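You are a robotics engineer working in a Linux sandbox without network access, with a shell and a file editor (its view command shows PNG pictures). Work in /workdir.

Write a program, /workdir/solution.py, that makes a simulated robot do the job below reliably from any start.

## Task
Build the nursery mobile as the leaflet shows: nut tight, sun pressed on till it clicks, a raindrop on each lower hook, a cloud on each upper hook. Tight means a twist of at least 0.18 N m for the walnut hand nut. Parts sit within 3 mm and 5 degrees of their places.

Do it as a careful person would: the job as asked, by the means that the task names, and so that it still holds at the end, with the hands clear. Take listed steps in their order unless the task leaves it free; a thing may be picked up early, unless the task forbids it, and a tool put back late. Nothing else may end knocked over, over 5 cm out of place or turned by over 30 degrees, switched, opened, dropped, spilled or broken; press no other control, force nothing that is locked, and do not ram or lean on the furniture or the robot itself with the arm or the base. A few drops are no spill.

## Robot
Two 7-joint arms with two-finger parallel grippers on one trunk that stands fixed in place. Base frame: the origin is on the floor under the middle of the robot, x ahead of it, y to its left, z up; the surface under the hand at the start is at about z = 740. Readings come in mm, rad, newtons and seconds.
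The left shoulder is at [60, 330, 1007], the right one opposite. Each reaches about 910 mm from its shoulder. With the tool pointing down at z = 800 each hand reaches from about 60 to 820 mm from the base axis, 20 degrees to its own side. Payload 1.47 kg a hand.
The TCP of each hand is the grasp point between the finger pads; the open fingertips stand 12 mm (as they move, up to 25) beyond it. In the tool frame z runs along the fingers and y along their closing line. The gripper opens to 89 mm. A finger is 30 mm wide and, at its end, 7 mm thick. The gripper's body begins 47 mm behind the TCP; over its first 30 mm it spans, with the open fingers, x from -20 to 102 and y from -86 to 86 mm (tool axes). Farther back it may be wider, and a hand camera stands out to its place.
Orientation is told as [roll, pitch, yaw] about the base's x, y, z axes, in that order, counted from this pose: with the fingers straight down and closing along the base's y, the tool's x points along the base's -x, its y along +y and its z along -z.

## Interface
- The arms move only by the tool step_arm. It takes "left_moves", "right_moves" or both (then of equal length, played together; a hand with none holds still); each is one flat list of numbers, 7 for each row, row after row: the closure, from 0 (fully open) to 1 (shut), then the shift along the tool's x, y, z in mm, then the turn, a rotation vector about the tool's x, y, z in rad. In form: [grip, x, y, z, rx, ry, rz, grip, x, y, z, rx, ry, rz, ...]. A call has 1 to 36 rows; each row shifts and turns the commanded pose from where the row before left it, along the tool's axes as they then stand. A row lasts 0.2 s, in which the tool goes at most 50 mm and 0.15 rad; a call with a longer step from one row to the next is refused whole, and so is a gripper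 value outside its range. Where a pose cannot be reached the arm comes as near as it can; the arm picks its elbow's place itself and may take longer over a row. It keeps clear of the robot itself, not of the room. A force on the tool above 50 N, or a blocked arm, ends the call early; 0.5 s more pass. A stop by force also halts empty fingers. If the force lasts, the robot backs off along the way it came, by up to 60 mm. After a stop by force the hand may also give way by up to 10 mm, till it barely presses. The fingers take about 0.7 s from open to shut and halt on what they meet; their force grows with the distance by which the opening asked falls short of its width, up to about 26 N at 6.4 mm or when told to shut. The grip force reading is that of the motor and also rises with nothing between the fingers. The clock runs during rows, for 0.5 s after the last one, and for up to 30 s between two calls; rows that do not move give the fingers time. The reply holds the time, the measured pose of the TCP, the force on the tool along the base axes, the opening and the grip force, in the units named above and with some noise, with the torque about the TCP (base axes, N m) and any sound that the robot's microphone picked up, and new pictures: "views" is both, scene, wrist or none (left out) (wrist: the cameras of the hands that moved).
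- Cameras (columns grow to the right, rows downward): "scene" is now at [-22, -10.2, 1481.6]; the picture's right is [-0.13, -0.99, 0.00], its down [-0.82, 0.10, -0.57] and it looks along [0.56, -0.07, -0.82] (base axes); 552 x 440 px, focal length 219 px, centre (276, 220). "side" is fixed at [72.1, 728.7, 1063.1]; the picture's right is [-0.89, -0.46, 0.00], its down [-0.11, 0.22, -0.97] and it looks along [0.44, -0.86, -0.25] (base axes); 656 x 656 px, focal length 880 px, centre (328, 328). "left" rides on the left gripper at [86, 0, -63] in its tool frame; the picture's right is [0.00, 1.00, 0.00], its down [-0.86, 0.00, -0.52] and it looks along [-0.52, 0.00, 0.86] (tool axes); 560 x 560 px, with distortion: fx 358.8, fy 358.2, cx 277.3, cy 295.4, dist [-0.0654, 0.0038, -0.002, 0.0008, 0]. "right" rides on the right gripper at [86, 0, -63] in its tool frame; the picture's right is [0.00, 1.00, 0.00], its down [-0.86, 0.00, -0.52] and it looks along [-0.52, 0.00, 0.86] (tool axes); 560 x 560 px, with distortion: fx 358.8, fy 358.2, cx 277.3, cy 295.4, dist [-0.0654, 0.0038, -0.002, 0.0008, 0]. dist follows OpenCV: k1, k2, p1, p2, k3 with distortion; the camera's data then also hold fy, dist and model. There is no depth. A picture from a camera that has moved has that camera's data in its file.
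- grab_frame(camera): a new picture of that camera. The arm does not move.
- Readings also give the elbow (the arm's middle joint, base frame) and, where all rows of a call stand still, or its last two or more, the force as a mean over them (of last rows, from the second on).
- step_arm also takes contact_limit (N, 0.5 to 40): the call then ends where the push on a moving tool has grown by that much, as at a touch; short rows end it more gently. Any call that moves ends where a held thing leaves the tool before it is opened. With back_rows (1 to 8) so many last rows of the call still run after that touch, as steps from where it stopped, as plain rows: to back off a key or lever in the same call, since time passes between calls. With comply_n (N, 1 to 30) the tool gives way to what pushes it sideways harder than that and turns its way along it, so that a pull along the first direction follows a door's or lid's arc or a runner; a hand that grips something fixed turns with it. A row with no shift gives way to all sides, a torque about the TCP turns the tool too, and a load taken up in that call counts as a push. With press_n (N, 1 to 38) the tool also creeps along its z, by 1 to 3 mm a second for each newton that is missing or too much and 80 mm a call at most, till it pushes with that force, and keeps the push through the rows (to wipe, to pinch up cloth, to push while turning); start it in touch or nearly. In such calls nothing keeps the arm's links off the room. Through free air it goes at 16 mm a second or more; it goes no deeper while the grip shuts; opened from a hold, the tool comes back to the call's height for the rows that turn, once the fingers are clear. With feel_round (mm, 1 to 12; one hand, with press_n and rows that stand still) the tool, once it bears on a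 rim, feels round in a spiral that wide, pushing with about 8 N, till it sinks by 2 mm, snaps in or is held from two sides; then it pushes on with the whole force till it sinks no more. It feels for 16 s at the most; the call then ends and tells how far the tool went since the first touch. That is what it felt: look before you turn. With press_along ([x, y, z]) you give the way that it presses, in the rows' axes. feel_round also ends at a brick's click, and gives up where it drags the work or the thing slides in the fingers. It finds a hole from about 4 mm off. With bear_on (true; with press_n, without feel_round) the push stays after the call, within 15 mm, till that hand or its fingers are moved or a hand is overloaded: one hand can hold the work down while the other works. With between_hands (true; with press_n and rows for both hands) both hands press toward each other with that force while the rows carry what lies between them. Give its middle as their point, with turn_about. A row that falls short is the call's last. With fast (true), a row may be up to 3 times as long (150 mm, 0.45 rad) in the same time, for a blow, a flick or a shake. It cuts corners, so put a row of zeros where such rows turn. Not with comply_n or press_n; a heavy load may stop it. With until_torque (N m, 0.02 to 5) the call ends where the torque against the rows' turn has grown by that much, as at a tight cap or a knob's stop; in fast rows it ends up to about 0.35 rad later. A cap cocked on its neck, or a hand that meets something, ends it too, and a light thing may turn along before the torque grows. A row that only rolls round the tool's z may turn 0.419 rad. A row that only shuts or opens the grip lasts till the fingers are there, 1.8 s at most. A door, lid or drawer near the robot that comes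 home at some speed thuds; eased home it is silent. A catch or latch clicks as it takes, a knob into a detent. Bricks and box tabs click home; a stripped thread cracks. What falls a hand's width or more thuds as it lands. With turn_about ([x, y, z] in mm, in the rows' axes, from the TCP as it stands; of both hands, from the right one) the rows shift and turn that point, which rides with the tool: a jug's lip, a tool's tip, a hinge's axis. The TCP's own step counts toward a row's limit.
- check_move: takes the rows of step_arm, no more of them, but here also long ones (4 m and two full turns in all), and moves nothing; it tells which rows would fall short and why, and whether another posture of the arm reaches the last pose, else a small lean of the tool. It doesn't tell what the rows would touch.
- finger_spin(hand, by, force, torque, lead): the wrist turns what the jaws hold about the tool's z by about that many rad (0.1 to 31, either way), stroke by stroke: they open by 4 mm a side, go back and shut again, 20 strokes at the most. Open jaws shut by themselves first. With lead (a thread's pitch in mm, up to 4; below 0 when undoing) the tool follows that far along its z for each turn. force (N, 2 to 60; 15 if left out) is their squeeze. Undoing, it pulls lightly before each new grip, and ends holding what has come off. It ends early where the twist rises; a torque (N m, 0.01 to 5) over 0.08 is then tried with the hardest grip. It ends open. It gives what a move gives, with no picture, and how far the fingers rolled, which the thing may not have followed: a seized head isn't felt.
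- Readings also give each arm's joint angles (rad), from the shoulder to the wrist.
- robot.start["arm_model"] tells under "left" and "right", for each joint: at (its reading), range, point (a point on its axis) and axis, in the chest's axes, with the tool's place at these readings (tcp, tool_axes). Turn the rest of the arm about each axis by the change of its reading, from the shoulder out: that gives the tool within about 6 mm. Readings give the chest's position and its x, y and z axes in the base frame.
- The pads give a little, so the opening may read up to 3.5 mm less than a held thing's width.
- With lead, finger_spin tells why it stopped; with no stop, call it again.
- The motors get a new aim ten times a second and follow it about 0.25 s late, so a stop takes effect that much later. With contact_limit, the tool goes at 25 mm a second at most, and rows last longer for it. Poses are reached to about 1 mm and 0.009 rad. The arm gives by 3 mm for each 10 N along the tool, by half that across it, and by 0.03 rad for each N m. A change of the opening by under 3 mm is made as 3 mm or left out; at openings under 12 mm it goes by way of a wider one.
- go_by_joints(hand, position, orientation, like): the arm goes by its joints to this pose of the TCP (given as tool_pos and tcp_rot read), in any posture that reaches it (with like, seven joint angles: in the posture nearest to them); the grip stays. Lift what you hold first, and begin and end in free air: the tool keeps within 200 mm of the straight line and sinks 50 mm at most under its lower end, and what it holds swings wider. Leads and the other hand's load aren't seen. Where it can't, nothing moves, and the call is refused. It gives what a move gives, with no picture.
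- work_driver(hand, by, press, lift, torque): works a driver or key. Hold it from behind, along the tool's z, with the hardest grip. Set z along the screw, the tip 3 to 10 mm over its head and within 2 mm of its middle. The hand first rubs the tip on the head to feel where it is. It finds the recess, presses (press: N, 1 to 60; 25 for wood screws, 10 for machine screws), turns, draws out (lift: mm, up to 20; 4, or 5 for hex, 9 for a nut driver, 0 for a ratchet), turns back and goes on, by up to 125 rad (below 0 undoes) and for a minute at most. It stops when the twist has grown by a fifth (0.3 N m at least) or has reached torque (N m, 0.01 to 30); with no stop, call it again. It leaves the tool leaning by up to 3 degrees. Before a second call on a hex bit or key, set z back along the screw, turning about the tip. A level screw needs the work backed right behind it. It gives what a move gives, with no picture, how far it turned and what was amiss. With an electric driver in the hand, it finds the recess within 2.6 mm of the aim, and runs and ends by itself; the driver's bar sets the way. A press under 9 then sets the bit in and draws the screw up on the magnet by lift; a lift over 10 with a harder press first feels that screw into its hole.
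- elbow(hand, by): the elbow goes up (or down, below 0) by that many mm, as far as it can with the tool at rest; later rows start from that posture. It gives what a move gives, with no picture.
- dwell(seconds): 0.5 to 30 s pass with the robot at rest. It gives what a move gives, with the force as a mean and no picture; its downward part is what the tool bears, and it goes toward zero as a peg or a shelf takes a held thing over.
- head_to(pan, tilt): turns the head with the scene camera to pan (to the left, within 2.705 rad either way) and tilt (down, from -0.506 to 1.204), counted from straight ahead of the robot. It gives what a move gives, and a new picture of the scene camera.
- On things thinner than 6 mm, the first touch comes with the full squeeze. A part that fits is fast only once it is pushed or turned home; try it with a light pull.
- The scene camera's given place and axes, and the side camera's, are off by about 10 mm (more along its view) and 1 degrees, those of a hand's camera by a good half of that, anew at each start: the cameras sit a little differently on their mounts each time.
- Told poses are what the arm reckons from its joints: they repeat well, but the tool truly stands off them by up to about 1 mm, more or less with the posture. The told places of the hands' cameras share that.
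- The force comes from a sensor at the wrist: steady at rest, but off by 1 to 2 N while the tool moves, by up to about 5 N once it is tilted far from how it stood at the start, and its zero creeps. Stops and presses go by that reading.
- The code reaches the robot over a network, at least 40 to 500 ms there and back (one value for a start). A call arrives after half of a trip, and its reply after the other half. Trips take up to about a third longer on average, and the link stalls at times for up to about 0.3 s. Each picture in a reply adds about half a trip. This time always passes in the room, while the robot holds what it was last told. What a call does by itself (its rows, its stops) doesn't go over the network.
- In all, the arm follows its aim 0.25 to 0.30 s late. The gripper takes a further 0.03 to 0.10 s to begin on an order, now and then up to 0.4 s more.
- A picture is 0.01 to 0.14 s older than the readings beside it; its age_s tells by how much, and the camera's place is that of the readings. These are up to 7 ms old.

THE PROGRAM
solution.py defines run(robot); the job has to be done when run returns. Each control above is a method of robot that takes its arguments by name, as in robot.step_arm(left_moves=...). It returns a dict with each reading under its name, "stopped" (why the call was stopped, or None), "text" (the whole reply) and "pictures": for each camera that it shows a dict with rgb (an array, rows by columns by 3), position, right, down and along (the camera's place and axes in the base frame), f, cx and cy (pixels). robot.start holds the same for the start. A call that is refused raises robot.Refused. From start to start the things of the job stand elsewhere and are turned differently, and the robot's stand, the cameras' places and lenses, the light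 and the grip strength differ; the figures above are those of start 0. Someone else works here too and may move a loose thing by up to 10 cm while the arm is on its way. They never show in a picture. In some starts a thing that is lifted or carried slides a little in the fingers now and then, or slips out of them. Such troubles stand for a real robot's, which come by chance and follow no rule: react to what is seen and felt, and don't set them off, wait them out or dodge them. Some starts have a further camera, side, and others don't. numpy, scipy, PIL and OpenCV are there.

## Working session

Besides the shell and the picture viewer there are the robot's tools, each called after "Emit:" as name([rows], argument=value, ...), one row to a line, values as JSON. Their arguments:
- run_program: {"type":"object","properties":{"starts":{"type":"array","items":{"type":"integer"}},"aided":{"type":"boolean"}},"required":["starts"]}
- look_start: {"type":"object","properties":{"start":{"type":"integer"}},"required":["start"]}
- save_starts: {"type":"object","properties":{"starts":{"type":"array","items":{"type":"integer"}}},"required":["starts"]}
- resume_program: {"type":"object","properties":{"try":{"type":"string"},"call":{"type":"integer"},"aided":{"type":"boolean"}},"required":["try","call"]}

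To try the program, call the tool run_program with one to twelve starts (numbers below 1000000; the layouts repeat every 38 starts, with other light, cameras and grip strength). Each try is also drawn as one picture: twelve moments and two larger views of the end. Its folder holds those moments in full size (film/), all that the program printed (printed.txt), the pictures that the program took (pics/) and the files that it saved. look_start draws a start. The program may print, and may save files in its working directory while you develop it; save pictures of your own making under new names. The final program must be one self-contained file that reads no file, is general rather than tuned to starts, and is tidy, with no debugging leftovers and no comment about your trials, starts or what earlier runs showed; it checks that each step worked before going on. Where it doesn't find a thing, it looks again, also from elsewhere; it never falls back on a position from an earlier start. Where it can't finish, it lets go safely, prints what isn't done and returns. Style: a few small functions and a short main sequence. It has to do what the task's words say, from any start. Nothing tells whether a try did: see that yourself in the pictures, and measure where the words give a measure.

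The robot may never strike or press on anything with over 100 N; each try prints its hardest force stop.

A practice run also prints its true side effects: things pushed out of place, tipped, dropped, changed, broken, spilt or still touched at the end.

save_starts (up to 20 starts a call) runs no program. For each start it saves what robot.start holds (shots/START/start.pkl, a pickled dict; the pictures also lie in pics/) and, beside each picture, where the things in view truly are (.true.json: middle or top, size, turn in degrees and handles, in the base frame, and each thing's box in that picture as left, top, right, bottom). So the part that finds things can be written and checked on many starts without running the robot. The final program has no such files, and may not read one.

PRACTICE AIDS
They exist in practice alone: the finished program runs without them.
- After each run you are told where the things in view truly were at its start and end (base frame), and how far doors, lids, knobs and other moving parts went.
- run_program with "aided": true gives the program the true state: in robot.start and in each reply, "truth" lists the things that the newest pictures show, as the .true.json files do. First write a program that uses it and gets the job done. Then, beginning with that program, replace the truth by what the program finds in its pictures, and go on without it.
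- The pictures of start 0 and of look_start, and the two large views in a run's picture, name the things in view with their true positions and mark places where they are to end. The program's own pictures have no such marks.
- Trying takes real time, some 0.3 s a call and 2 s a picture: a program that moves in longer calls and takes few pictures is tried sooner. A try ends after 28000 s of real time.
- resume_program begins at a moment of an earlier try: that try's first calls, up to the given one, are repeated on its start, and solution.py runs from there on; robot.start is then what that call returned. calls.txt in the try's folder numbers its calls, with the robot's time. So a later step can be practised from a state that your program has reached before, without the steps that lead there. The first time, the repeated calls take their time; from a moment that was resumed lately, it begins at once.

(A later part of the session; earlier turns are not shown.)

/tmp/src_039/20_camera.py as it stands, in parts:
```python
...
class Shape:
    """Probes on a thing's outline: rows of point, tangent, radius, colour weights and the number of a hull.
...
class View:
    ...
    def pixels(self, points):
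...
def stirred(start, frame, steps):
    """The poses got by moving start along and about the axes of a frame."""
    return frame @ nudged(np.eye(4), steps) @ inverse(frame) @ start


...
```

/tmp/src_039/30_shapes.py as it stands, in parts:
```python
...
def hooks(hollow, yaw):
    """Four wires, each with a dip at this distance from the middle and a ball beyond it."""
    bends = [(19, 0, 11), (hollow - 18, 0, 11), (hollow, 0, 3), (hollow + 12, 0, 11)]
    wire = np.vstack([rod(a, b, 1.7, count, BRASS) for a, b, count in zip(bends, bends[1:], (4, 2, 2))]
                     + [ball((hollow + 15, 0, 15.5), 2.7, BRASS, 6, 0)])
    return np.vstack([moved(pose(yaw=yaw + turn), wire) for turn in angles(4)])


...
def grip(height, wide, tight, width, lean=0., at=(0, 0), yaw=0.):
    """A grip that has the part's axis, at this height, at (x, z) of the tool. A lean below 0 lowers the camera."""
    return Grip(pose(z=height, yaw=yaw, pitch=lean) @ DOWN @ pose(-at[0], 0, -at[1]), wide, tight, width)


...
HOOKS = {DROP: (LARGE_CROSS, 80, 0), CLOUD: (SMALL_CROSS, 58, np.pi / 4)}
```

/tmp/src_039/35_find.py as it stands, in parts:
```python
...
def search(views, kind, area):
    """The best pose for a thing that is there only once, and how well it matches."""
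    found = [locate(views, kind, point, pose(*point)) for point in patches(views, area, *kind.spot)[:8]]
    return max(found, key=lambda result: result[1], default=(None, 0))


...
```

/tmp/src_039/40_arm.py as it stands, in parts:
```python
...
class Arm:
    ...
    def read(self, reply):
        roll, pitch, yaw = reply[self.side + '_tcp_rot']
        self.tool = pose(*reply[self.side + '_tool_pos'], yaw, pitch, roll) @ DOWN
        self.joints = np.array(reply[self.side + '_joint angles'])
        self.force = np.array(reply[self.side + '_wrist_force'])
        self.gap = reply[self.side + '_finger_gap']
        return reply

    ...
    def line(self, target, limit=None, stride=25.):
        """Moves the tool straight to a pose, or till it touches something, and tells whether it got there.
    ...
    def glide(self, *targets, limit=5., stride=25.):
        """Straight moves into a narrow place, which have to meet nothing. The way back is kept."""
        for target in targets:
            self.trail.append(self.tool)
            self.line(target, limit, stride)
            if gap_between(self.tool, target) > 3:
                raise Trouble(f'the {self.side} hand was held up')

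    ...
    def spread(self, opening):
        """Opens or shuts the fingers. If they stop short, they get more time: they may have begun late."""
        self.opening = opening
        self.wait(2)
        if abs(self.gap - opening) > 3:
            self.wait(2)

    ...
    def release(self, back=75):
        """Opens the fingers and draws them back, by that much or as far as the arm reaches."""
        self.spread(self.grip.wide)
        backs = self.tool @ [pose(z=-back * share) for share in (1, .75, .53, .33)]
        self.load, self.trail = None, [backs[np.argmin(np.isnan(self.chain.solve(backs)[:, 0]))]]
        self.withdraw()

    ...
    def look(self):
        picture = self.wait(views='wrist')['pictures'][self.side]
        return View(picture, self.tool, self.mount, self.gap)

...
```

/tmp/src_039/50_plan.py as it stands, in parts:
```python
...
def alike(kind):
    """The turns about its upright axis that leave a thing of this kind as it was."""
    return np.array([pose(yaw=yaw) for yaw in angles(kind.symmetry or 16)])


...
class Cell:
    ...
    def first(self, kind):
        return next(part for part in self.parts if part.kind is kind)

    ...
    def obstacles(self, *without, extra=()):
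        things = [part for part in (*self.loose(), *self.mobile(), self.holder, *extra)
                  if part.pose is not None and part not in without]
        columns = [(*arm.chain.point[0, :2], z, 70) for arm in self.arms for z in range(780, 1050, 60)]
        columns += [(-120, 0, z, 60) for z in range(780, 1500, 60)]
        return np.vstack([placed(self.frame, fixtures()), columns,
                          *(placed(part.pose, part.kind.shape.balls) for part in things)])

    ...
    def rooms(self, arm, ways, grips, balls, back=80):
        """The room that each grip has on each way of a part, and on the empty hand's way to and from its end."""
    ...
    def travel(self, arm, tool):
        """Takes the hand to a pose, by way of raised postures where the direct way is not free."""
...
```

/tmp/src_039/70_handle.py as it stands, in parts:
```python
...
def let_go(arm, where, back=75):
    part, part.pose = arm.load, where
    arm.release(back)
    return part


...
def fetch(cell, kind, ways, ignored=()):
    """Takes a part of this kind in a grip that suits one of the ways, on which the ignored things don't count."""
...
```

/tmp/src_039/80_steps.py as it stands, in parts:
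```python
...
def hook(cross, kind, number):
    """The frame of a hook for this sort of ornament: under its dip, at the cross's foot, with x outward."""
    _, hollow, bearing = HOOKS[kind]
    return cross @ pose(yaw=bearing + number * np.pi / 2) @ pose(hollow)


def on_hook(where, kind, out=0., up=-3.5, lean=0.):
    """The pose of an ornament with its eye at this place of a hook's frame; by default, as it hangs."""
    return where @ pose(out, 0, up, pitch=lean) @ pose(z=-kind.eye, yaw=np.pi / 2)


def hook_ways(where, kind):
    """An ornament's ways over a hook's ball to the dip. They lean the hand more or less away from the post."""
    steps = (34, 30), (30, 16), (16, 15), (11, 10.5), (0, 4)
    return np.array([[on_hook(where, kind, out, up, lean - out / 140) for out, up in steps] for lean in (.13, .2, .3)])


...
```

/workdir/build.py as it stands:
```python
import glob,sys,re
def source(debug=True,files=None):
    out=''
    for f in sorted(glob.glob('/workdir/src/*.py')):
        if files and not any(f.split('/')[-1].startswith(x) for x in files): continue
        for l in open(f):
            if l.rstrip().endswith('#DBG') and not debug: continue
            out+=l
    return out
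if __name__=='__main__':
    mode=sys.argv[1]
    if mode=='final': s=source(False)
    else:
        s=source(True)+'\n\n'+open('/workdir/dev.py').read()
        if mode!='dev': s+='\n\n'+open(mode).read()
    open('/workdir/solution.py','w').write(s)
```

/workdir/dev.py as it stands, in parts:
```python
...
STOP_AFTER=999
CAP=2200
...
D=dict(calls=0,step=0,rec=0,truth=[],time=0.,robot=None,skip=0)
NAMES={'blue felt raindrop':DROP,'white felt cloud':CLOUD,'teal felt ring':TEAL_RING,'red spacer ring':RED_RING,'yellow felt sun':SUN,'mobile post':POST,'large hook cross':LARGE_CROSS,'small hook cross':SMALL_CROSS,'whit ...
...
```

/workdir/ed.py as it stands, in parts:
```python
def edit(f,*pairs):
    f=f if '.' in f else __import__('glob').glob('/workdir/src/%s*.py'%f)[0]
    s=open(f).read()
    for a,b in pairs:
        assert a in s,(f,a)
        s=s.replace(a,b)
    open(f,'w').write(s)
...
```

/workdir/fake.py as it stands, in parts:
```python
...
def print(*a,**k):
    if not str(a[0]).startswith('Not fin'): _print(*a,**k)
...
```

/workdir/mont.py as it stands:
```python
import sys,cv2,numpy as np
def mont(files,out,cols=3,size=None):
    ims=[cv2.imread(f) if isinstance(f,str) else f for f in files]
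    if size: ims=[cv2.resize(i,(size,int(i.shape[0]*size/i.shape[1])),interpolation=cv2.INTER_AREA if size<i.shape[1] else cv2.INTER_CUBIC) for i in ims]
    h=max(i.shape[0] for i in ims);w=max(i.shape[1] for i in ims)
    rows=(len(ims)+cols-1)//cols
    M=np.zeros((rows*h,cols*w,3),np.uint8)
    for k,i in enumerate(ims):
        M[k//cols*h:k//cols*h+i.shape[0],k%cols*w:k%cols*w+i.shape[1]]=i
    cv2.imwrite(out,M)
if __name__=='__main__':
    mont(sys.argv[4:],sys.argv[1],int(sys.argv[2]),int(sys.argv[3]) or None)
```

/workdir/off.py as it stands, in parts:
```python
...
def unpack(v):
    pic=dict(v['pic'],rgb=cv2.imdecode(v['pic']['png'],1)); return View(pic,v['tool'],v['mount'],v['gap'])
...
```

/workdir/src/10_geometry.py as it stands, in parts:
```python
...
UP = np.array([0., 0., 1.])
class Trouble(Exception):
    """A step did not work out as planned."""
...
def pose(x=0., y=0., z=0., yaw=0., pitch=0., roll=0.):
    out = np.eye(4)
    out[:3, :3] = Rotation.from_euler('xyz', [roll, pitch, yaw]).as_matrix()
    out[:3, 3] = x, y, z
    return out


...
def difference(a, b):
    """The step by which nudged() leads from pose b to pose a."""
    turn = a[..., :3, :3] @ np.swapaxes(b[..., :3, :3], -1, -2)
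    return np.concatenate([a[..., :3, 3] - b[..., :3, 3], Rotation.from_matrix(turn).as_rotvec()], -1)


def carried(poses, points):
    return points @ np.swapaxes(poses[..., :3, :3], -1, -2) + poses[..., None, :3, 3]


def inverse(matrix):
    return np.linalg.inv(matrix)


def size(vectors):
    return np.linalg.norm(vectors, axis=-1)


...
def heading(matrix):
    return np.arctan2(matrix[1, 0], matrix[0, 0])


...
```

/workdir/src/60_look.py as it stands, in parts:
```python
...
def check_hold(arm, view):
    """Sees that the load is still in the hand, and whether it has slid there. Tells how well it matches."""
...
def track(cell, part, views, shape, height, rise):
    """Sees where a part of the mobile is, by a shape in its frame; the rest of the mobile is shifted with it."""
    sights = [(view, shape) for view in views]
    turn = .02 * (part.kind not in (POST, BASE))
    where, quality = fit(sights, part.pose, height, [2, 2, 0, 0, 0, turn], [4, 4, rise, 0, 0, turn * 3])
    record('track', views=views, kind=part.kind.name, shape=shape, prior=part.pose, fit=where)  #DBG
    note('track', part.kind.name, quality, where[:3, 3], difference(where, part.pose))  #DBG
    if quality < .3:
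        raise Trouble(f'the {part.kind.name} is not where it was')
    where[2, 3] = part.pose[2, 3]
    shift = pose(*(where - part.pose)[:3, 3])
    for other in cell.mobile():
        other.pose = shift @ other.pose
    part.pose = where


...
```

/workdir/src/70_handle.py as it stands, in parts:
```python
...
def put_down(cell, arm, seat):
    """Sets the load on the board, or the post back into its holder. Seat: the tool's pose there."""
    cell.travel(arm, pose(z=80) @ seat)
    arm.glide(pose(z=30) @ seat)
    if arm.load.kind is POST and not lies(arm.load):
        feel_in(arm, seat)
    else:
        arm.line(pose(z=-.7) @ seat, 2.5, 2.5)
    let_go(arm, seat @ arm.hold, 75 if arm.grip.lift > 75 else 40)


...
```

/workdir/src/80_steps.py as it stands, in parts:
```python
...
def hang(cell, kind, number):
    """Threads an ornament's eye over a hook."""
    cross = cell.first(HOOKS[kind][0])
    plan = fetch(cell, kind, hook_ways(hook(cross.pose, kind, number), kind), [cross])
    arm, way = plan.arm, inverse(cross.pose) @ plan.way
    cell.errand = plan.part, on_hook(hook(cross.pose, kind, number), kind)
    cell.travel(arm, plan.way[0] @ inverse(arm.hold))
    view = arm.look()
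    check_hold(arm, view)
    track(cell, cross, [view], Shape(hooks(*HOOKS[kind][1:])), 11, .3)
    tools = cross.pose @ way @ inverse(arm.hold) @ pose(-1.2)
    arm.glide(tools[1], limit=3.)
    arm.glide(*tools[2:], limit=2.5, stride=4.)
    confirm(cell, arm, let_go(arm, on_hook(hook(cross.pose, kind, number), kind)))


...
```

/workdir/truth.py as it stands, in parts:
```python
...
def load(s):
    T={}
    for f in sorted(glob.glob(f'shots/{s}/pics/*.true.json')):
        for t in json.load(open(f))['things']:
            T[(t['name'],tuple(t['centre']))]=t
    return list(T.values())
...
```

```bash
cd /workdir; python - <<'E'
import glob,re,collections
import numpy as np
R=collections.defaultdict(list)
for f in sorted(glob.glob('runs/03[0-9]*/notes.txt')):
    g=None;hold=None
    for l in open(f):
        if ' pick ' in l: g=l.split('grip')[-1].strip(); side=l.split()[4]
        if ' hold ' in l: hold=l
        m=re.search(r'confirm (cloud|raindrop) ([\d.]+) \[(.*?)\] TRUE e\[(.*?)\] yaw (\S+) tilt',l)
        if m:
            y=float(m[5]); e=[float(x) for x in m[3].split()]
            R[m[1]].append((y,e[5],float(m[2])))
            if abs(y)>3 or abs(e[5])>3: print(f.split('/')[1],m[1],g,side,'true',y,'seen',e[5],'q',m[2],hold.split('TRUE')[-1].strip())
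for k,v in R.items():
    v=np.array(v); print(k,len(v),np.histogram(abs(v[:,0]),[0,.5,1.5,2.5,3.5,5.5,10,90])[0],'err',np.percentile(abs(v[:,0]+v[:,1]),[50,90,99]))
E
```

```text
039_start78 cloud 0 right true 15.0 seen -12.6 q 0.40 e[ 1. -0.9 0.2] yaw -1 tilt 3/3
039_start84 cloud 1 right true -18.0 seen 16.8 q 0.62 e[-0.4 0.8 -0.1] yaw -0 tilt 3/4
039_start89 cloud 0 left true -13.0 seen 12.2 q 0.56 e[-0.5 -0.  1. ] yaw 3 tilt 3/5
039_start96 raindrop 4 left true -2.0 seen -4.9 q 0.66 e[ 0. -0.2 -0.5] yaw -1 tilt 7/6
raindrop 59 [41 15  3  0  0  0  0] err [0.3   0.92  3.594]
cloud 60 [37 15  5  0  0  0  3] err [0.4   1.02  1.987]
```

```bash
cd /workdir; export OMP_NUM_THREADS=1; cat > t31.py <<'E'
from off import *
ims=[]
for f in sys.argv[1:]:
    r=pickle.load(open(f,'rb')); v=unpack(r['view']); P=carried(r['prior'],np.array([[0,0,30.]]))[0]
    c=np.clip(v.pixels(P),100,459).astype(int); ims.append(cv2.resize(np.ascontiguousarray(v.picture['rgb'][c[1]-100:c[1]+100,c[0]-100:c[0]+100,::-1]),(500,500),interpolation=cv2.INTER_CUBIC))
    print(f,(inverse(r['prior'])@v.tool)[:3,2].round(2),(inverse(r['prior'])@v.tool)[:3,0].round(2))
while len(ims)%3: ims.append(ims[0]*0)
cv2.imwrite('/tmp/a.png',np.vstack([np.hstack(ims[i:i+3]) for i in range(0,len(ims),3)][:2]))
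E
python t31.py runs/039_start78/rec_514_confirm.pkl runs/039_start84/rec_455_confirm.pkl runs/039_start89/rec_546_confirm.pkl runs/039_start78/rec_496_confirm.pkl runs/039_start84/rec_494_confirm.pkl runs/039_start89/rec_565_confirm.pkl; sed -n 506,514p runs/039_start78/calls.txt | cut -c1-250
```

```text
runs/039_start78/rec_514_confirm.pkl [-0.    0.29 -0.96] [ 1.  0. -0.]
runs/039_start84/rec_455_confirm.pkl [-0.3   0.29 -0.91] [-0.95 -0.09  0.29]
runs/039_start89/rec_546_confirm.pkl [-0.    0.3  -0.96] [-1.  0.  0.]
runs/039_start78/rec_496_confirm.pkl [ 0.    0.29 -0.96] [-1.  0. -0.]
runs/039_start84/rec_494_confirm.pkl [-0.3   0.28 -0.91] [-0.95 -0.09  0.29]
runs/039_start89/rec_565_confirm.pkl [-0.3   0.28 -0.91] [-0.96 -0.09  0.28]
506 1076.0 s go_by_joints
507 1076.8 s step_arm
508 1078.1 s step_arm
509 1079.3 s step_arm
510 1080.3 s step_arm
511 1081.7 s step_arm
512 1082.9 s step_arm
513 1086.5 s step_arm
514 1087.2 s step_arm
```

View /tmp/a.png

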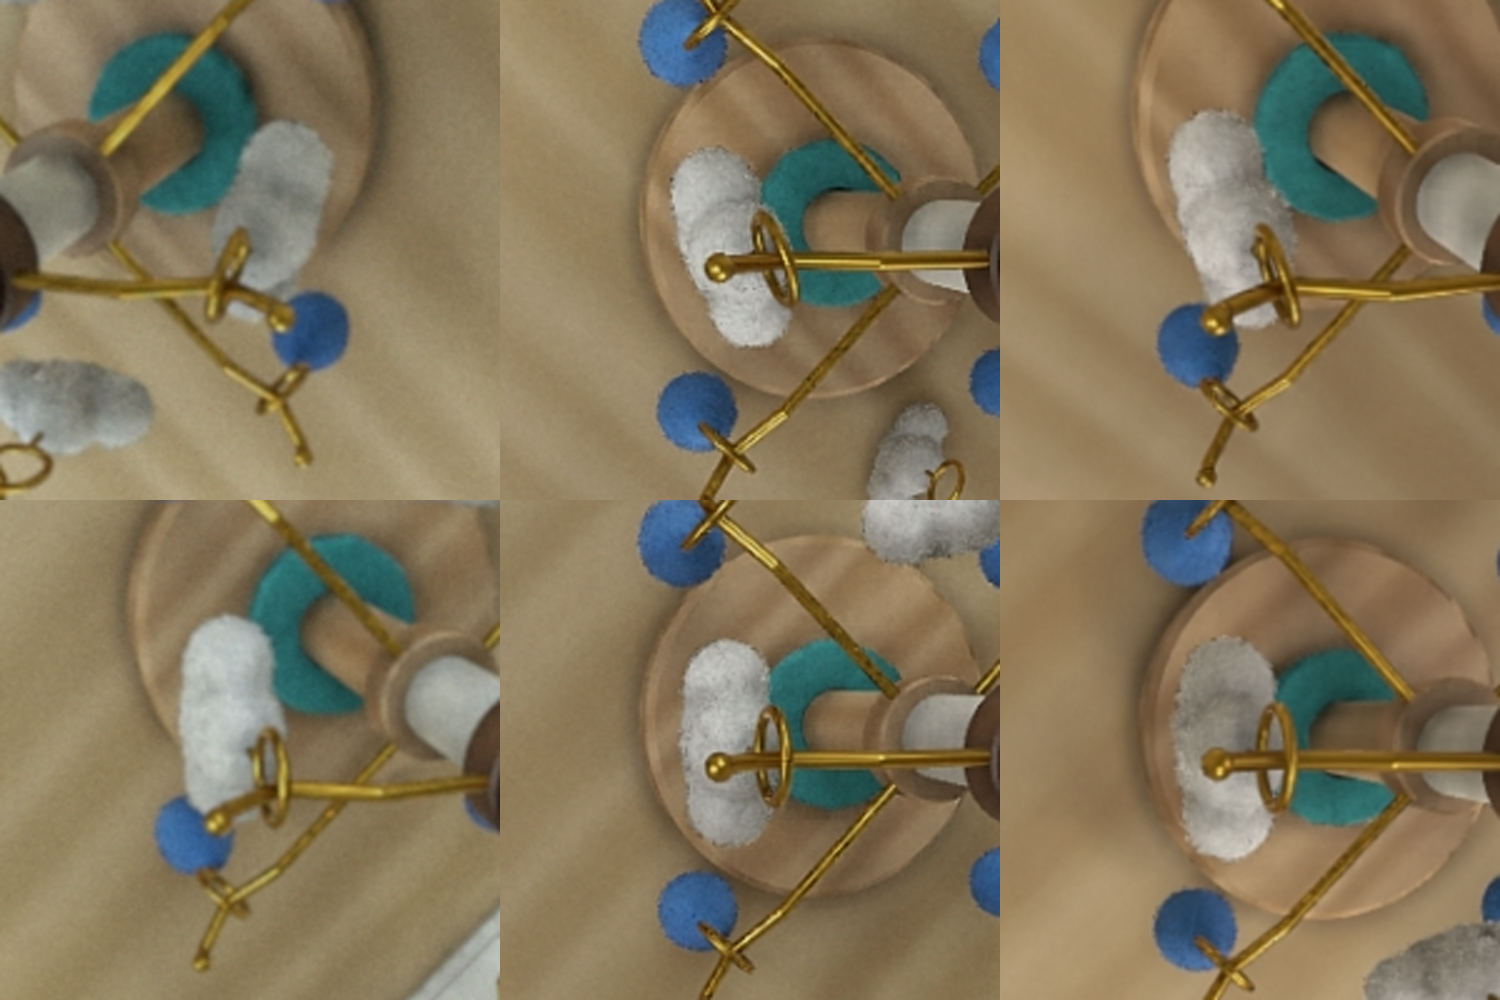

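```bash
cd /workdir; cat x/chaos.py x/chaos1.py; cat ed.py; ls x
```

```text
# lets chosen parts go once on their way, to exercise the recovery
CAP=1500
TRIES=5
PLANNED={}
_lt=Cell.look_twice
_tr=Cell.travel
def chaos_for(robot):
    k=int(round(robot.start['left_tool_pos'][0]*10))
    return np.random.default_rng(k)
def travel(cell,arm,tool):
    kind=arm.load and arm.load.kind
    if kind in PLANNED and cell.errand and cell.errand[0] is arm.load:
        share=PLANNED.pop(kind)
        mid=nudged(arm.tool,difference(tool,arm.tool)*share)[0]
        if share<1: mid[2,3]=max(arm.tool[2,3],mid[2,3])
        with suppress(Trouble): _tr(cell,arm,mid if share<1 else tool)
        o=arm.opening; arm.spread(min(89,arm.gap+8)); arm.wait(3); arm.spread(o); note('CHAOS dropped',kind.name,share,arm.tool[:3,3])
    _tr(cell,arm,tool)
Cell.travel=travel
_run2=run
def run(robot):
    rnd=chaos_for(robot); PLANNED.update(SETUP(rnd)); _run2(robot)
# lets chosen parts go once on their way, to exercise the recovery
CAP=1500
TRIES=5
PLANNED={}
_lt=Cell.look_twice
_tr=Cell.travel
def chaos_for(robot):
    k=int(round(robot.start['left_tool_pos'][0]*10))
    return np.random.default_rng(k)
def travel(cell,arm,tool):
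    kind=arm.load and arm.load.kind
    if kind in PLANNED and cell.errand and cell.errand[0] is arm.load:
        share=PLANNED.pop(kind)
        mid=nudged(arm.tool,difference(tool,arm.tool)*share)[0]
        if share<1: mid[2,3]=max(arm.tool[2,3],mid[2,3])
        with suppress(Trouble): _tr(cell,arm,mid if share<1 else tool)
        o=arm.opening; arm.spread(min(89,arm.gap+8)); arm.wait(3); arm.spread(o); note('CHAOS dropped',kind.name,share,arm.tool[:3,3])
    _tr(cell,arm,tool)
Cell.travel=travel
_run2=run
def run(robot):
    rnd=chaos_for(robot); PLANNED.update(SETUP(rnd)); _run2(robot)
STOP_AFTER=5
def SETUP(rnd): return {POST:rnd.uniform(.3,.7),TEAL_RING:1}
def edit(f,*pairs):
    f=f if '.' in f else __import__('glob').glob('/workdir/src/%s*.py'%f)[0]
    s=open(f).read()
    for a,b in pairs:
        assert a in s,(f,a)
        s=s.replace(a,b)
    open(f,'w').write(s)
def between(f,a,b,new):
    f=f if '.' in f else __import__('glob').glob('/workdir/src/%s*.py'%f)[0]
    s=open(f).read(); i=s.index(a); j=s.index(b,i) if b else len(s)
    open(f,'w').write(s[:i]+new+s[j:])
chaos.py
chaos1.py
common.py
drops.py
e1.py
e2.py
e3.py
heldup.py
mast.py
teal.py
```

```bash
cd /workdir; cat > x/twist.py <<'E'
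RESUME=('039_start84',19); STOP_AFTER=19; CAP=4000
def hang(cell, kind, number):
    cross = cell.first(HOOKS[kind][0])
    plan = fetch(cell, kind, hook_ways(hook(cross.pose, kind, number), kind), [cross])
    arm, way = plan.arm, inverse(cross.pose) @ plan.way
    cell.travel(arm, plan.way[0] @ inverse(arm.hold))
    view = arm.look()
    check_hold(arm, view)
    track(cell, cross, [view], Shape(hooks(*HOOKS[kind][1:])), 11, .3)
    tools = cross.pose @ way @ inverse(arm.hold) @ pose(-1.2)
    arm.glide(tools[1], limit=3.)
    arm.glide(*tools[2:], limit=2.5, stride=4.)
    goal=on_hook(hook(cross.pose, kind, number), kind)
    def yaw():
        arm.look(); t=min((t for t in D['truth'] if NAMES.get(t['name']) is kind),key=lambda t:size(np.subtract(t['centre'],goal[:3,3]+27*UP)))
        return int(round((t['yaw']-np.degrees(heading(goal))+90)%180-90))
    high=tools[-1]; low=pose(z=-6)@high
    def out(): arm.spread(20); arm.line(high@pose(z=-30))
    out(); print('first',yaw())
    for mode in ('high','low','fix'):
        res=[]
        for i in range(14 if mode!='fix' else 6):
            arm.line(low,5.); arm.spread(0.)
            if arm.gap<1.5: print('miss',arm.gap); return
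            if mode=='high': arm.line(high,stride=4.)
            if mode=='fix':
                arm.line(stirred(low,pose(*(goal@pose(z=44))[:3,3]),np.array([0,0,0,0,0,.3*(-1)**i]))[0]); out(); res.append('from %d:'%yaw()); arm.line(low,5.); arm.spread(0.)
            f=arm.force; out(); res.append(yaw())
        print(mode,res,f)
E
python build.py x/twist.py
```

```text
(no output)
```

Emit:
resume_program(try="039_start84", call=435, aided=true)

```text
start 84: the program ran to its end; ended at 1154 s after 36 calls; force stops 0; side effects: none; picture: runs/040_start84/film.png
truly, at the start (base frame, mm): mobile post middle [628.0, 99.0, 852.0], turned -91.0 degrees; teal felt ring middle [616.0, 240.0, 752.0], turned -91.0 degrees; large hook cross middle [435.0, 184.0, 756.0], turned -91.0 degrees; white spacer sleeve middle [707.0, 227.0, 769.0], turned -176.0 degrees; small hook cross middle [580.0, -210.0, 756.0], turned -91.0 degrees; red spacer ring middle [402.0, -31.0, 752.0], turned -170.0 degrees; blue felt raindrop middle [393.0, -255.0, 779.0], turned 85.0 degrees; white felt cloud middle [468.0, -105.0, 774.0], turned 17.0 degrees; blue felt raindrop middle [400.0, -342.0, 772.0], turned 89.0 degrees; white felt cloud middle [486.0, -264.0, 774.0], turned -63.0 degrees; blue felt raindrop middle [374.0, -180.0, 779.0], turned 147.0 degrees; white felt cloud middle [468.0, -167.0, 774.0], turned -91.0 degrees; blue felt raindrop middle [338.0, -353.0, 748.0], turned 172.0 degrees; white felt cloud middle [471.0, -342.0, 767.0], turned 132.0 degrees; walnut hand nut middle [361.0, -113.0, 754.0], turned 111.0 degrees; yellow felt sun middle [624.0, -101.0, 762.0], turned 50.0 degrees
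truly, at the end (base frame, mm): mobile post middle [510.0, -9.0, 854.0], turned -92.0 degrees; teal felt ring middle [511.0, -9.0, 776.0], turned 87.0 degrees; large hook cross middle [510.0, -9.0, 858.0], turned -92.0 degrees; white spacer sleeve middle [510.0, -9.0, 885.0], turned -133.0 degrees; small hook cross middle [510.0, -9.0, 915.0], turned 177.0 degrees; red spacer ring middle [510.0, -9.0, 926.0], turned -157.0 degrees; blue felt raindrop middle [590.0, -12.0, 825.0], turned 88.0 degrees; white felt cloud middle [468.0, -106.0, 774.0], turned 17.0 degrees; blue felt raindrop middle [431.0, -7.0, 825.0], turned 88.0 degrees; white felt cloud middle [486.0, -265.0, 774.0], turned -63.0 degrees; blue felt raindrop middle [508.0, -89.0, 825.0], turned 178.0 degrees; white felt cloud middle [471.0, 33.0, 888.0], turned -152.0 degrees; blue felt raindrop middle [513.0, 70.0, 825.0], turned -2.0 degrees; white felt cloud middle [471.0, -342.0, 767.0], turned 132.0 degrees; walnut hand nut middle [510.0, -9.0, 938.0], turned 46.0 degrees; yellow felt sun middle [510.0, -9.0, 964.0], turned 2.0 degrees
first 0
miss 0.0
```

```bash
cd /workdir; python - <<'E'
s=open('x/twist.py').read()
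i=s.index("    high=tools[-1]")
s=s[:i]+'''    arm.release(); plan.part.mounted=True; plan.part.pose=goal
    print('first',yaw())
    grips=[grip(kind.eye+6.5,16,0,2.4,lean,(20,13)) for lean in (0,.25,-.25)]
    ways=np.array([[on_hook(hook(cross.pose,kind,number),kind,0,3,lean)@pose(z=-6.5)@turn] for lean in (.2,.3,.4,.5) for turn in alike(kind)])
    for a in cell.arms: print(a.side,cell.rooms(a,ways,grips,cell.obstacles(plan.part,cross)).round(1))
    room=cell.rooms(arm,ways,grips[:1],cell.obstacles(plan.part,cross))[0]
    k=np.argmax(np.minimum(room,5)); tool=ways[k,0]@grips[0].tool; print('way',k)
    arm.spread(16); cell.travel(arm,tool@pose(z=-50))
    def out(): arm.spread(16); arm.line(tool@pose(z=-50))
    res=[]
    for i in range(16):
        if not arm.line(tool,3.): print('touch',arm.force,difference(arm.tool,tool))
        arm.spread(0.); g=arm.gap
        if i%2:
            arm.line(stirred(tool,pose(*(goal@pose(z=44))[:3,3]),np.array([0,0,0,0,0,.3*(-1)**(i//2)]))[0])
        f=arm.force; out(); print('twisted' if i%2 else 'plain',g,f,yaw())
'''
open('x/twist.py','w').write(s)
E
python build.py x/twist.py
```

```text
(no output)
```

Emit:
resume_program(try="039_start84", call=435, aided=true)

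```text
start 84: the program ran to its end; ended at 1284 s after 111 calls; force stops 0; side effects: none; picture: runs/041_start84/film.png
truly, at the start (base frame, mm): mobile post middle [628.0, 99.0, 852.0], turned -91.0 degrees; teal felt ring middle [616.0, 240.0, 752.0], turned -91.0 degrees; large hook cross middle [435.0, 184.0, 756.0], turned -91.0 degrees; white spacer sleeve middle [707.0, 227.0, 769.0], turned -176.0 degrees; small hook cross middle [580.0, -210.0, 756.0], turned -91.0 degrees; red spacer ring middle [402.0, -31.0, 752.0], turned -170.0 degrees; blue felt raindrop middle [393.0, -255.0, 779.0], turned 85.0 degrees; white felt cloud middle [468.0, -105.0, 774.0], turned 17.0 degrees; blue felt raindrop middle [400.0, -342.0, 772.0], turned 89.0 degrees; white felt cloud middle [486.0, -264.0, 774.0], turned -63.0 degrees; blue felt raindrop middle [374.0, -180.0, 779.0], turned 147.0 degrees; white felt cloud middle [468.0, -167.0, 774.0], turned -91.0 degrees; blue felt raindrop middle [338.0, -353.0, 748.0], turned 172.0 degrees; white felt cloud middle [471.0, -342.0, 767.0], turned 132.0 degrees; walnut hand nut middle [361.0, -113.0, 754.0], turned 111.0 degrees; yellow felt sun middle [624.0, -101.0, 762.0], turned 50.0 degrees
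truly, at the end (base frame, mm): mobile post middle [510.0, -9.0, 854.0], turned -93.0 degrees; teal felt ring middle [511.0, -9.0, 776.0], turned 87.0 degrees; large hook cross middle [510.0, -9.0, 858.0], turned -93.0 degrees; white spacer sleeve middle [509.0, -9.0, 885.0], turned -134.0 degrees; small hook cross middle [510.0, -9.0, 915.0], turned 176.0 degrees; red spacer ring middle [510.0, -9.0, 926.0], turned -158.0 degrees; blue felt raindrop middle [590.0, -13.0, 825.0], turned 88.0 degrees; white felt cloud middle [468.0, -106.0, 774.0], turned 17.0 degrees; blue felt raindrop middle [430.0, -6.0, 825.0], turned 87.0 degrees; white felt cloud middle [486.0, -265.0, 774.0], turned -63.0 degrees; blue felt raindrop middle [506.0, -89.0, 825.0], turned 177.0 degrees; white felt cloud middle [472.0, 35.0, 887.0], turned -142.0 degrees; blue felt raindrop middle [514.0, 70.0, 825.0], turned -3.0 degrees; white felt cloud middle [471.0, -342.0, 767.0], turned 132.0 degrees; walnut hand nut middle [510.0, -9.0, 938.0], turned 45.0 degrees; yellow felt sun middle [510.0, -9.0, 964.0], turned 1.0 degrees
first 0
left [[-2.7 -2.7  4.9  4.9 12.7 12.6 15.6 15.4]
 [ 0.6  0.6  6.6  6.9 13.3 13.8 14.9 15.3]
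 [-1.6 -1.5  6.1  5.7 13.8 13.1 15.8 15.2]]
right [[-2.6 -inf  4.7 -inf 11.8 11.3 14.2 13.6]
 [ 0.6 -inf  6.6 -inf 13.2 -inf 14.5 13.3]
 [-1.5 -inf  5.5  5.4 12.2 12.3 13.9 14. ]]
way 4
plain 2.3 [-0.2 -0.8  0.3] 0
twisted 2.3 [-0.4 -0.4  1.4] 11
plain 2.3 [-0.1 -0.9  0.6] 8
twisted 2.3 [-0.2 -0.4  0.6] -3
plain 2.3 [ 0.  -0.7  0.3] 8
twisted 2.3 [-0.7 -0.3  2.2] 16
plain 2.3 [-0.6 -0.7  0.2] 8
twisted 2.3 [-0.5 -0.4  0.9] -7
plain 2.3 [-0.3 -0.6  0.3] 5
twisted 2.3 [-0.7 -0.5  0.5] 13
plain 2.3 [-0.3 -0.7  0.5] 9
twisted 2.3 [-0.3 -0.9  0.4] -1
plain 2.3 [ 0.  -0.4  0.5] 1
twisted 2.3 [-0.1 -0.5  0.2] 14
plain 2.3 [-0.3 -0.7  1.1] 5
twisted 2.3 [-0.1 -0.5  0.6] -5
```

```bash
cd /workdir; python - <<'E'
s=open('x/twist.py').read()
i=s.index("    res=[]\n    for i in range(16)")
s=s[:i]+'''    print('pinch side',(inverse(hook(cross.pose,kind,number))@tool)[:3,0].round(2))
    for pre in (0,6,-6,-12,12):
      res=[]
      for i in range(10):
        if not arm.line(tool,3.): print('touch',arm.force,difference(arm.tool,tool))
        arm.spread(0.); g=arm.gap
        arm.line(pose(z=7)@stirred(tool,pose(*(goal@pose(z=44))[:3,3]),np.array([0,0,0,0,0,np.radians(pre)]))[0])
        out(); res.append(yaw())
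      print(pre,res)
'''
open('x/twist.py','w').write(s)
E
python build.py x/twist.py
```

```text
(no output)
```

Emit:
resume_program(try="039_start84", call=435, aided=true)

```text
start 84: the program ran to its end; ended at 1624 s after 323 calls; force stops 0; side effects: none; picture: runs/042_start84/film.png
truly, at the start (base frame, mm): mobile post middle [628.0, 99.0, 852.0], turned -91.0 degrees; teal felt ring middle [616.0, 240.0, 752.0], turned -91.0 degrees; large hook cross middle [435.0, 184.0, 756.0], turned -91.0 degrees; white spacer sleeve middle [707.0, 227.0, 769.0], turned -176.0 degrees; small hook cross middle [580.0, -210.0, 756.0], turned -91.0 degrees; red spacer ring middle [402.0, -31.0, 752.0], turned -170.0 degrees; blue felt raindrop middle [393.0, -255.0, 779.0], turned 85.0 degrees; white felt cloud middle [468.0, -105.0, 774.0], turned 17.0 degrees; blue felt raindrop middle [400.0, -342.0, 772.0], turned 89.0 degrees; white felt cloud middle [486.0, -264.0, 774.0], turned -63.0 degrees; blue felt raindrop middle [374.0, -180.0, 779.0], turned 147.0 degrees; white felt cloud middle [468.0, -167.0, 774.0], turned -91.0 degrees; blue felt raindrop middle [338.0, -353.0, 748.0], turned 172.0 degrees; white felt cloud middle [471.0, -342.0, 767.0], turned 132.0 degrees; walnut hand nut middle [361.0, -113.0, 754.0], turned 111.0 degrees; yellow felt sun middle [624.0, -101.0, 762.0], turned 50.0 degrees
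truly, at the end (base frame, mm): mobile post middle [510.0, -9.0, 854.0], turned -93.0 degrees; teal felt ring middle [511.0, -9.0, 776.0], turned 87.0 degrees; large hook cross middle [510.0, -9.0, 858.0], turned -92.0 degrees; white spacer sleeve middle [509.0, -9.0, 885.0], turned -134.0 degrees; small hook cross middle [510.0, -9.0, 915.0], turned 177.0 degrees; red spacer ring middle [510.0, -9.0, 926.0], turned -157.0 degrees; blue felt raindrop middle [589.0, -12.0, 825.0], turned 89.0 degrees; white felt cloud middle [468.0, -106.0, 774.0], turned 17.0 degrees; blue felt raindrop middle [430.0, -6.0, 825.0], turned 88.0 degrees; white felt cloud middle [486.0, -265.0, 774.0], turned -63.0 degrees; blue felt raindrop middle [507.0, -89.0, 825.0], turned 178.0 degrees; white felt cloud middle [472.0, 34.0, 887.0], turned -127.0 degrees; blue felt raindrop middle [512.0, 71.0, 825.0], turned -2.0 degrees; white felt cloud middle [471.0, -342.0, 767.0], turned 132.0 degrees; walnut hand nut middle [510.0, -9.0, 938.0], turned 46.0 degrees; yellow felt sun middle [510.0, -9.0, 964.0], turned 1.0 degrees
first 0
left [[-2.7 -2.7  4.9  4.9 12.7 12.6 15.6 15.4]
 [ 0.6  0.6  6.6  6.9 13.3 13.8 14.9 15.3]
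 [-1.6 -1.5  6.1  5.7 13.8 13.1 15.8 15.2]]
right [[-2.6 -inf  4.7 -inf 11.8 11.3 14.2 13.6]
 [ 0.6 -inf  6.6 -inf 13.2 -inf 14.5 13.3]
 [-1.5 -inf  5.5  5.4 12.2 12.3 13.9 14. ]]
way 4
pinch side [-0. -1.  0.]
0 [0, 12, 7, 9, 0, 8, 0, 0, 0, 0]
6 [10, 10, 10, 8, 2, 7, 6, 6, 6, 8]
-6 [0, 0, 3, 1, -1, 2, 0, -2, -1, -1]
-12 [0, 0, 0, 0, 0, 1, 0, 0, 0, 0]
12 [8, 12, 10, 10, 11, 8, 9, 8, 9, 10]
```

```bash
cd /workdir; grep -B7 -A3 TROUBLE runs/039_start92/notes.txt | grep -v "identify\|POSTURE\|s    " | cut -c1-190; echo; grep -B4 -A2 TROUBLE runs/039_start89/notes.txt | grep -v "identify\|POSTURE\|s    " | cut -c1-190
```

```text
230 541s track post 0.65 [459.8 92.1 750.8] [ 0.9 0.9 -0.2 0. -0. -0. ]
232 550s   tap [0. 0.] short -0.21 [-0.1 0.  1. ]
235 557s confirm small cross 0.67 [ 0.5 -0.5 -0.5 -0.3 0.2 0.2] TRUE e[-0.2 0.1 -0. ] yaw -0 tilt 0/0
235 557s === STEP 10 stack red ring
235 557s pick red ring left [277.1 36.3 746.9] worth 15.12 grip 0
242 571s   seen red ring 0.90 [276.9 36.1 746.7] [-0.2 -0.2 -0.2 0. -0.  0. ] TRUE e[-1.1 0.1 -0.3] yaw 0 tilt 0/0
245 578s   shut 0.00 [-0.2 -0.3 0. ] [-0.3 -0.  0.7 0. -0.2 -0. ]
246 580s TROUBLE the fingers missed the red ring
266 619s gone red ring [276.9 36.1 746.7]
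--
471 1252s pick raindrop right [ 530.1 -171.  767.3] worth 15.15 grip body
476 1263s   seen raindrop 0.90 [ 531. -173. 763.] [ 1. -2.1 -4.3 -1.2 -0.4 0.2] TRUE e[0.1 0.6 0.5] yaw -0 tilt 109/109
479 1271s   shut 20.50 [ 0.1 -0.1 0.1] [ 0.6 -0.  0.5 0.  0.4 -0. ]
480 1272s   learn 0.46 0.50 [ 0.6 -0.1 0. -0.  0.  0. ] TRUE e[-0.4 1.3 0.7] yaw 1 tilt 109/109
488 1292s   seen raindrop 0.50 [ 299.2  0.9 1009.9] [-0.8 -0.2 0.9 -0.1 -0.4 3.5] TRUE e[-1.2 -0.7 -0.1] yaw 3 tilt 1/1
488 1292s pick raindrop left [ 299.2  0.9 1009.9] worth 14.28 grip 2
493 1301s   seen raindrop 0.60 [ 296.7  -0.6 1010.9] [ -2.5 -1.5  1.  4.7  5.2 177.5] TRUE e[-1.1 -1.1 0.8] yaw 0 tilt 5/1
494 1308s TROUBLE the left hand was held up
--
523 1376s pick raindrop right [ 531. -173. 763.] worth 14.50 grip body
530 1393s   seen raindrop 0.91 [ 531.5 -173.9 762.6] [ 0.5 -0.8 -0.4 -0.2 -0.2 -0.6] TRUE e[0.3 0.6 0.2] yaw 0 tilt 109/109
533 1400s   shut 20.10 [0.5 0.1 0. ] [ 0.1 -0. -0.1 0. -0.  0. ]
534 1402s   learn 0.46 0.49 [-0.2 -0.2 -0. -0.  0.1 0. ] TRUE e[0.1 0.2 0.1] yaw 0 tilt 109/110
542 1420s   seen raindrop 0.52 [ 300.2  -0.9 1009.6] [-0.4 -0.8 -0.6 -0.6 -1.3 2.7] TRUE e[-0.6 -0.5 -0.4] yaw 3 tilt 2/1
542 1420s pick raindrop left [ 300.2  -0.9 1009.6] worth 13.73 grip 2
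547 1429s   seen raindrop 0.62 [ 297.1  -2.5 1010.3] [ -3.2 -1.6  0.7  3.3  5.9 176.9] TRUE e[-0.8 -0.9 0.2] yaw -0 tilt 5/1
548 1436s TROUBLE the left hand was held up

94 182s   shut 2.50 [-0.3 -0.2 0.3] [ 0.4 0. -0.1 -0. -0. -0. ]
95 182s   learn 0.83 0.89 [-0.  0.1 -0. -0.1 0.  0. ] TRUE e[-0.7 0. -1. ] yaw -0 tilt 0/0
96 185s STOP step_arm stopped in row 3 (left hand): the held thing left the tool; the commanded pose is now the measured one
103 200s   seen raindrop 0.00 [277.4  6.4 747.1] [-0.2 0.8 0. -0. -0. -1.3] TRUE e[-105.6  6.4  0.1] yaw 3 tilt 0/0
103 200s TROUBLE the raindrop is not where it was
121 231s gone raindrop [277.7  5.6 747.1]
121 231s holder 0.70
--
414 970s   shut 2.50 [-1.1 -1.2 0.5] [-0.6 -0.  0.2 -0.  0.1 -0. ]
415 971s   learn 0.77 0.85 [-0.4 -0.3 -0.  0.1 0. -0. ] TRUE e[-0.7 -0.1 0.4] yaw -3 tilt 0/0
416 974s STOP step_arm stopped in row 3 (left hand): the held thing left the tool; the commanded pose is now the measured one
419 978s hold raindrop 0.00 0.00 slid 0.00 [0. 0. 0. 0. 0. 0.] TRUE e[-35.6 94.4 -1. ] yaw -88 tilt 3/0
419 978s TROUBLE the raindrop is not in the hand
425 989s on mobile raindrop 0.13 [ -0.1 -3.3  1.5 -11.1 -4.8 -4.2] TRUE e[ -5.8 96.7 -33.7] yaw 88 tilt 12/0
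```

```bash
cd /workdir; python - <<'E'
from ed import *
edit('35',("""        raise Trouble(f'the {part.kind.name} is not where it was')
    part.pose = where
""","""        raise Trouble(f'the {part.kind.name} is not where it was')
    like = where @ alike(part.kind)
    part.pose = like[np.argmin(size(difference(like, part.pose)[:, 3:]))]
"""))
edit('70',("""    let_go(arm, seat @ arm.hold, 75 if arm.grip.lift > 75 else 40)
""","""    let_go(arm, seat @ arm.hold, 40)
    arm.line(pose(z=40) @ arm.tool, 12.)
"""))
edit('80',('''    """Threads an ornament's eye over a hook."""
''','''    """Threads an ornament's eye over a hook. It is let go turned against the twist that leaning fingers give it."""
'''),("""    cell.errand = plan.part, on_hook(hook(cross.pose, kind, number), kind)
""","""    way[-1] = way[-1] @ pose(yaw=-way[-1, 2, 1] / 3)
    cell.errand = plan.part, on_hook(hook(cross.pose, kind, number), kind)
"""))
E
cat > x/twist2.py <<'E'
RESUME=('039_start84',19); CAP=4000
E
python build.py x/twist2.py
```

```text
(no output)
```

Emit:
resume_program(try="039_start84", call=435, aided=true)

```text
start 84: the program ran to its end; ended at 1250 s after 80 calls; force stops 0; side effects: none; picture: runs/043_start84/film.png
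truly, at the start (base frame, mm): mobile post middle [628.0, 99.0, 852.0], turned -91.0 degrees; teal felt ring middle [616.0, 240.0, 752.0], turned -91.0 degrees; large hook cross middle [435.0, 184.0, 756.0], turned -91.0 degrees; white spacer sleeve middle [707.0, 227.0, 769.0], turned -176.0 degrees; small hook cross middle [580.0, -210.0, 756.0], turned -91.0 degrees; red spacer ring middle [402.0, -31.0, 752.0], turned -170.0 degrees; blue felt raindrop middle [393.0, -255.0, 779.0], turned 85.0 degrees; white felt cloud middle [468.0, -105.0, 774.0], turned 17.0 degrees; blue felt raindrop middle [400.0, -342.0, 772.0], turned 89.0 degrees; white felt cloud middle [486.0, -264.0, 774.0], turned -63.0 degrees; blue felt raindrop middle [374.0, -180.0, 779.0], turned 147.0 degrees; white felt cloud middle [468.0, -167.0, 774.0], turned -91.0 degrees; blue felt raindrop middle [338.0, -353.0, 748.0], turned 172.0 degrees; white felt cloud middle [471.0, -342.0, 767.0], turned 132.0 degrees; walnut hand nut middle [361.0, -113.0, 754.0], turned 111.0 degrees; yellow felt sun middle [624.0, -101.0, 762.0], turned 50.0 degrees
truly, at the end (base frame, mm): mobile post middle [511.0, -9.0, 854.0], turned -91.0 degrees; teal felt ring middle [511.0, -9.0, 776.0], turned 87.0 degrees; large hook cross middle [510.0, -9.0, 858.0], turned -91.0 degrees; white spacer sleeve middle [510.0, -9.0, 885.0], turned -132.0 degrees; small hook cross middle [510.0, -9.0, 915.0], turned 178.0 degrees; red spacer ring middle [510.0, -9.0, 926.0], turned -156.0 degrees; blue felt raindrop middle [590.0, -11.0, 825.0], turned 89.0 degrees; white felt cloud middle [468.0, -48.0, 887.0], turned 129.0 degrees; blue felt raindrop middle [431.0, -8.0, 825.0], turned 89.0 degrees; white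 felt cloud middle [552.0, 31.0, 887.0], turned -53.0 degrees; blue felt raindrop middle [509.0, -89.0, 825.0], turned 179.0 degrees; white felt cloud middle [470.0, 33.0, 887.0], turned -136.0 degrees; blue felt raindrop middle [512.0, 71.0, 825.0], turned -1.0 degrees; white felt cloud middle [550.0, -51.0, 887.0], turned -133.0 degrees; walnut hand nut middle [511.0, -9.0, 938.0], turned 47.0 degrees; yellow felt sun middle [511.0, -9.0, 964.0], turned 3.0 degrees
```

```bash
cd /workdir; export OMP_NUM_THREADS=1; ./sh 043_start84 "hang cloud" 60 170 | grep "STEP\|hold\|confirm\|TROUBLE\|STOP\|pick"; python t31.py runs/043_start84/rec_*confirm.pkl
```

```text
435 1090s === STEP 19 hang cloud 3
435 1090s pick cloud right [ 467.9 -165.7 746.6] worth 14.91 grip 1
448 1117s hold cloud 2.30 0.83 slid 0.83 [-0.3 -0.  0.3 -0. -0.  0. ] TRUE e[-0.5 0.6 -0.2] yaw -0 tilt 3/4
455 1130s confirm cloud 0.64 [-0.4 0.6 0.2 1.4 0.7 0.7] TRUE e[-0.2 0.2 0. ] yaw -1 tilt 0/2
455 1130s === STEP 20 hang cloud 2
455 1130s pick cloud left [ 486.4 -262.3 746.7] worth 14.92 grip 1
467 1157s hold cloud 2.30 0.83 slid 0.83 [-0.1 -0. -0.  0. -0.1 0. ] TRUE e[ 0.9 -0.  0.3] yaw 0 tilt 3/3
474 1170s confirm cloud 0.71 [ 0.5 -0.1 0.1 0.2 -1. -6.6] TRUE e[-0.2 0.4 0. ] yaw 6 tilt 0/1
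474 1170s === STEP 21 hang cloud 0
474 1170s pick cloud right [ 468.1 -103.9 747.3] worth 15.33 grip 1
488 1198s hold cloud 2.30 0.86 slid 0.86 [-0.6 0.  0.5 0. -0.2 0. ] TRUE e[-0.6 1.  0.8] yaw -0 tilt 3/4
495 1210s confirm cloud 0.67 [-0.3 0.9 0.2 0.1 0.7 -3.8] TRUE e[ 0.2 -0.1 -0. ] yaw 4 tilt 0/1
495 1210s === STEP 22 hang cloud 1
495 1210s pick cloud right [ 470.9 -341.8 740. ] worth 15.60 grip 0
507 1235s hold cloud 2.30 0.78 slid 0.78 [ 0.3 0.1 -0.2 -0.  0.3 0. ] TRUE e[-0.3 0.3 0.3] yaw 0 tilt 3/3
514 1248s confirm cloud 0.60 [-0.9 0.9 0.1 0.3 -0.  4. ] TRUE e[-0.1 0.3 -0. ] yaw -4 tilt 0/1
runs/043_start84/rec_455_confirm.pkl [-0.29  0.31 -0.91] [-0.95  0.    0.31]
runs/043_start84/rec_474_confirm.pkl [-0.29  0.31 -0.9 ] [-0.95  0.    0.31]
runs/043_start84/rec_495_confirm.pkl [-0.3   0.31 -0.9 ] [-0.95 -0.    0.31]
runs/043_start84/rec_514_confirm.pkl [ 0.    0.3  -0.95] [1.   0.09 0.03]
```

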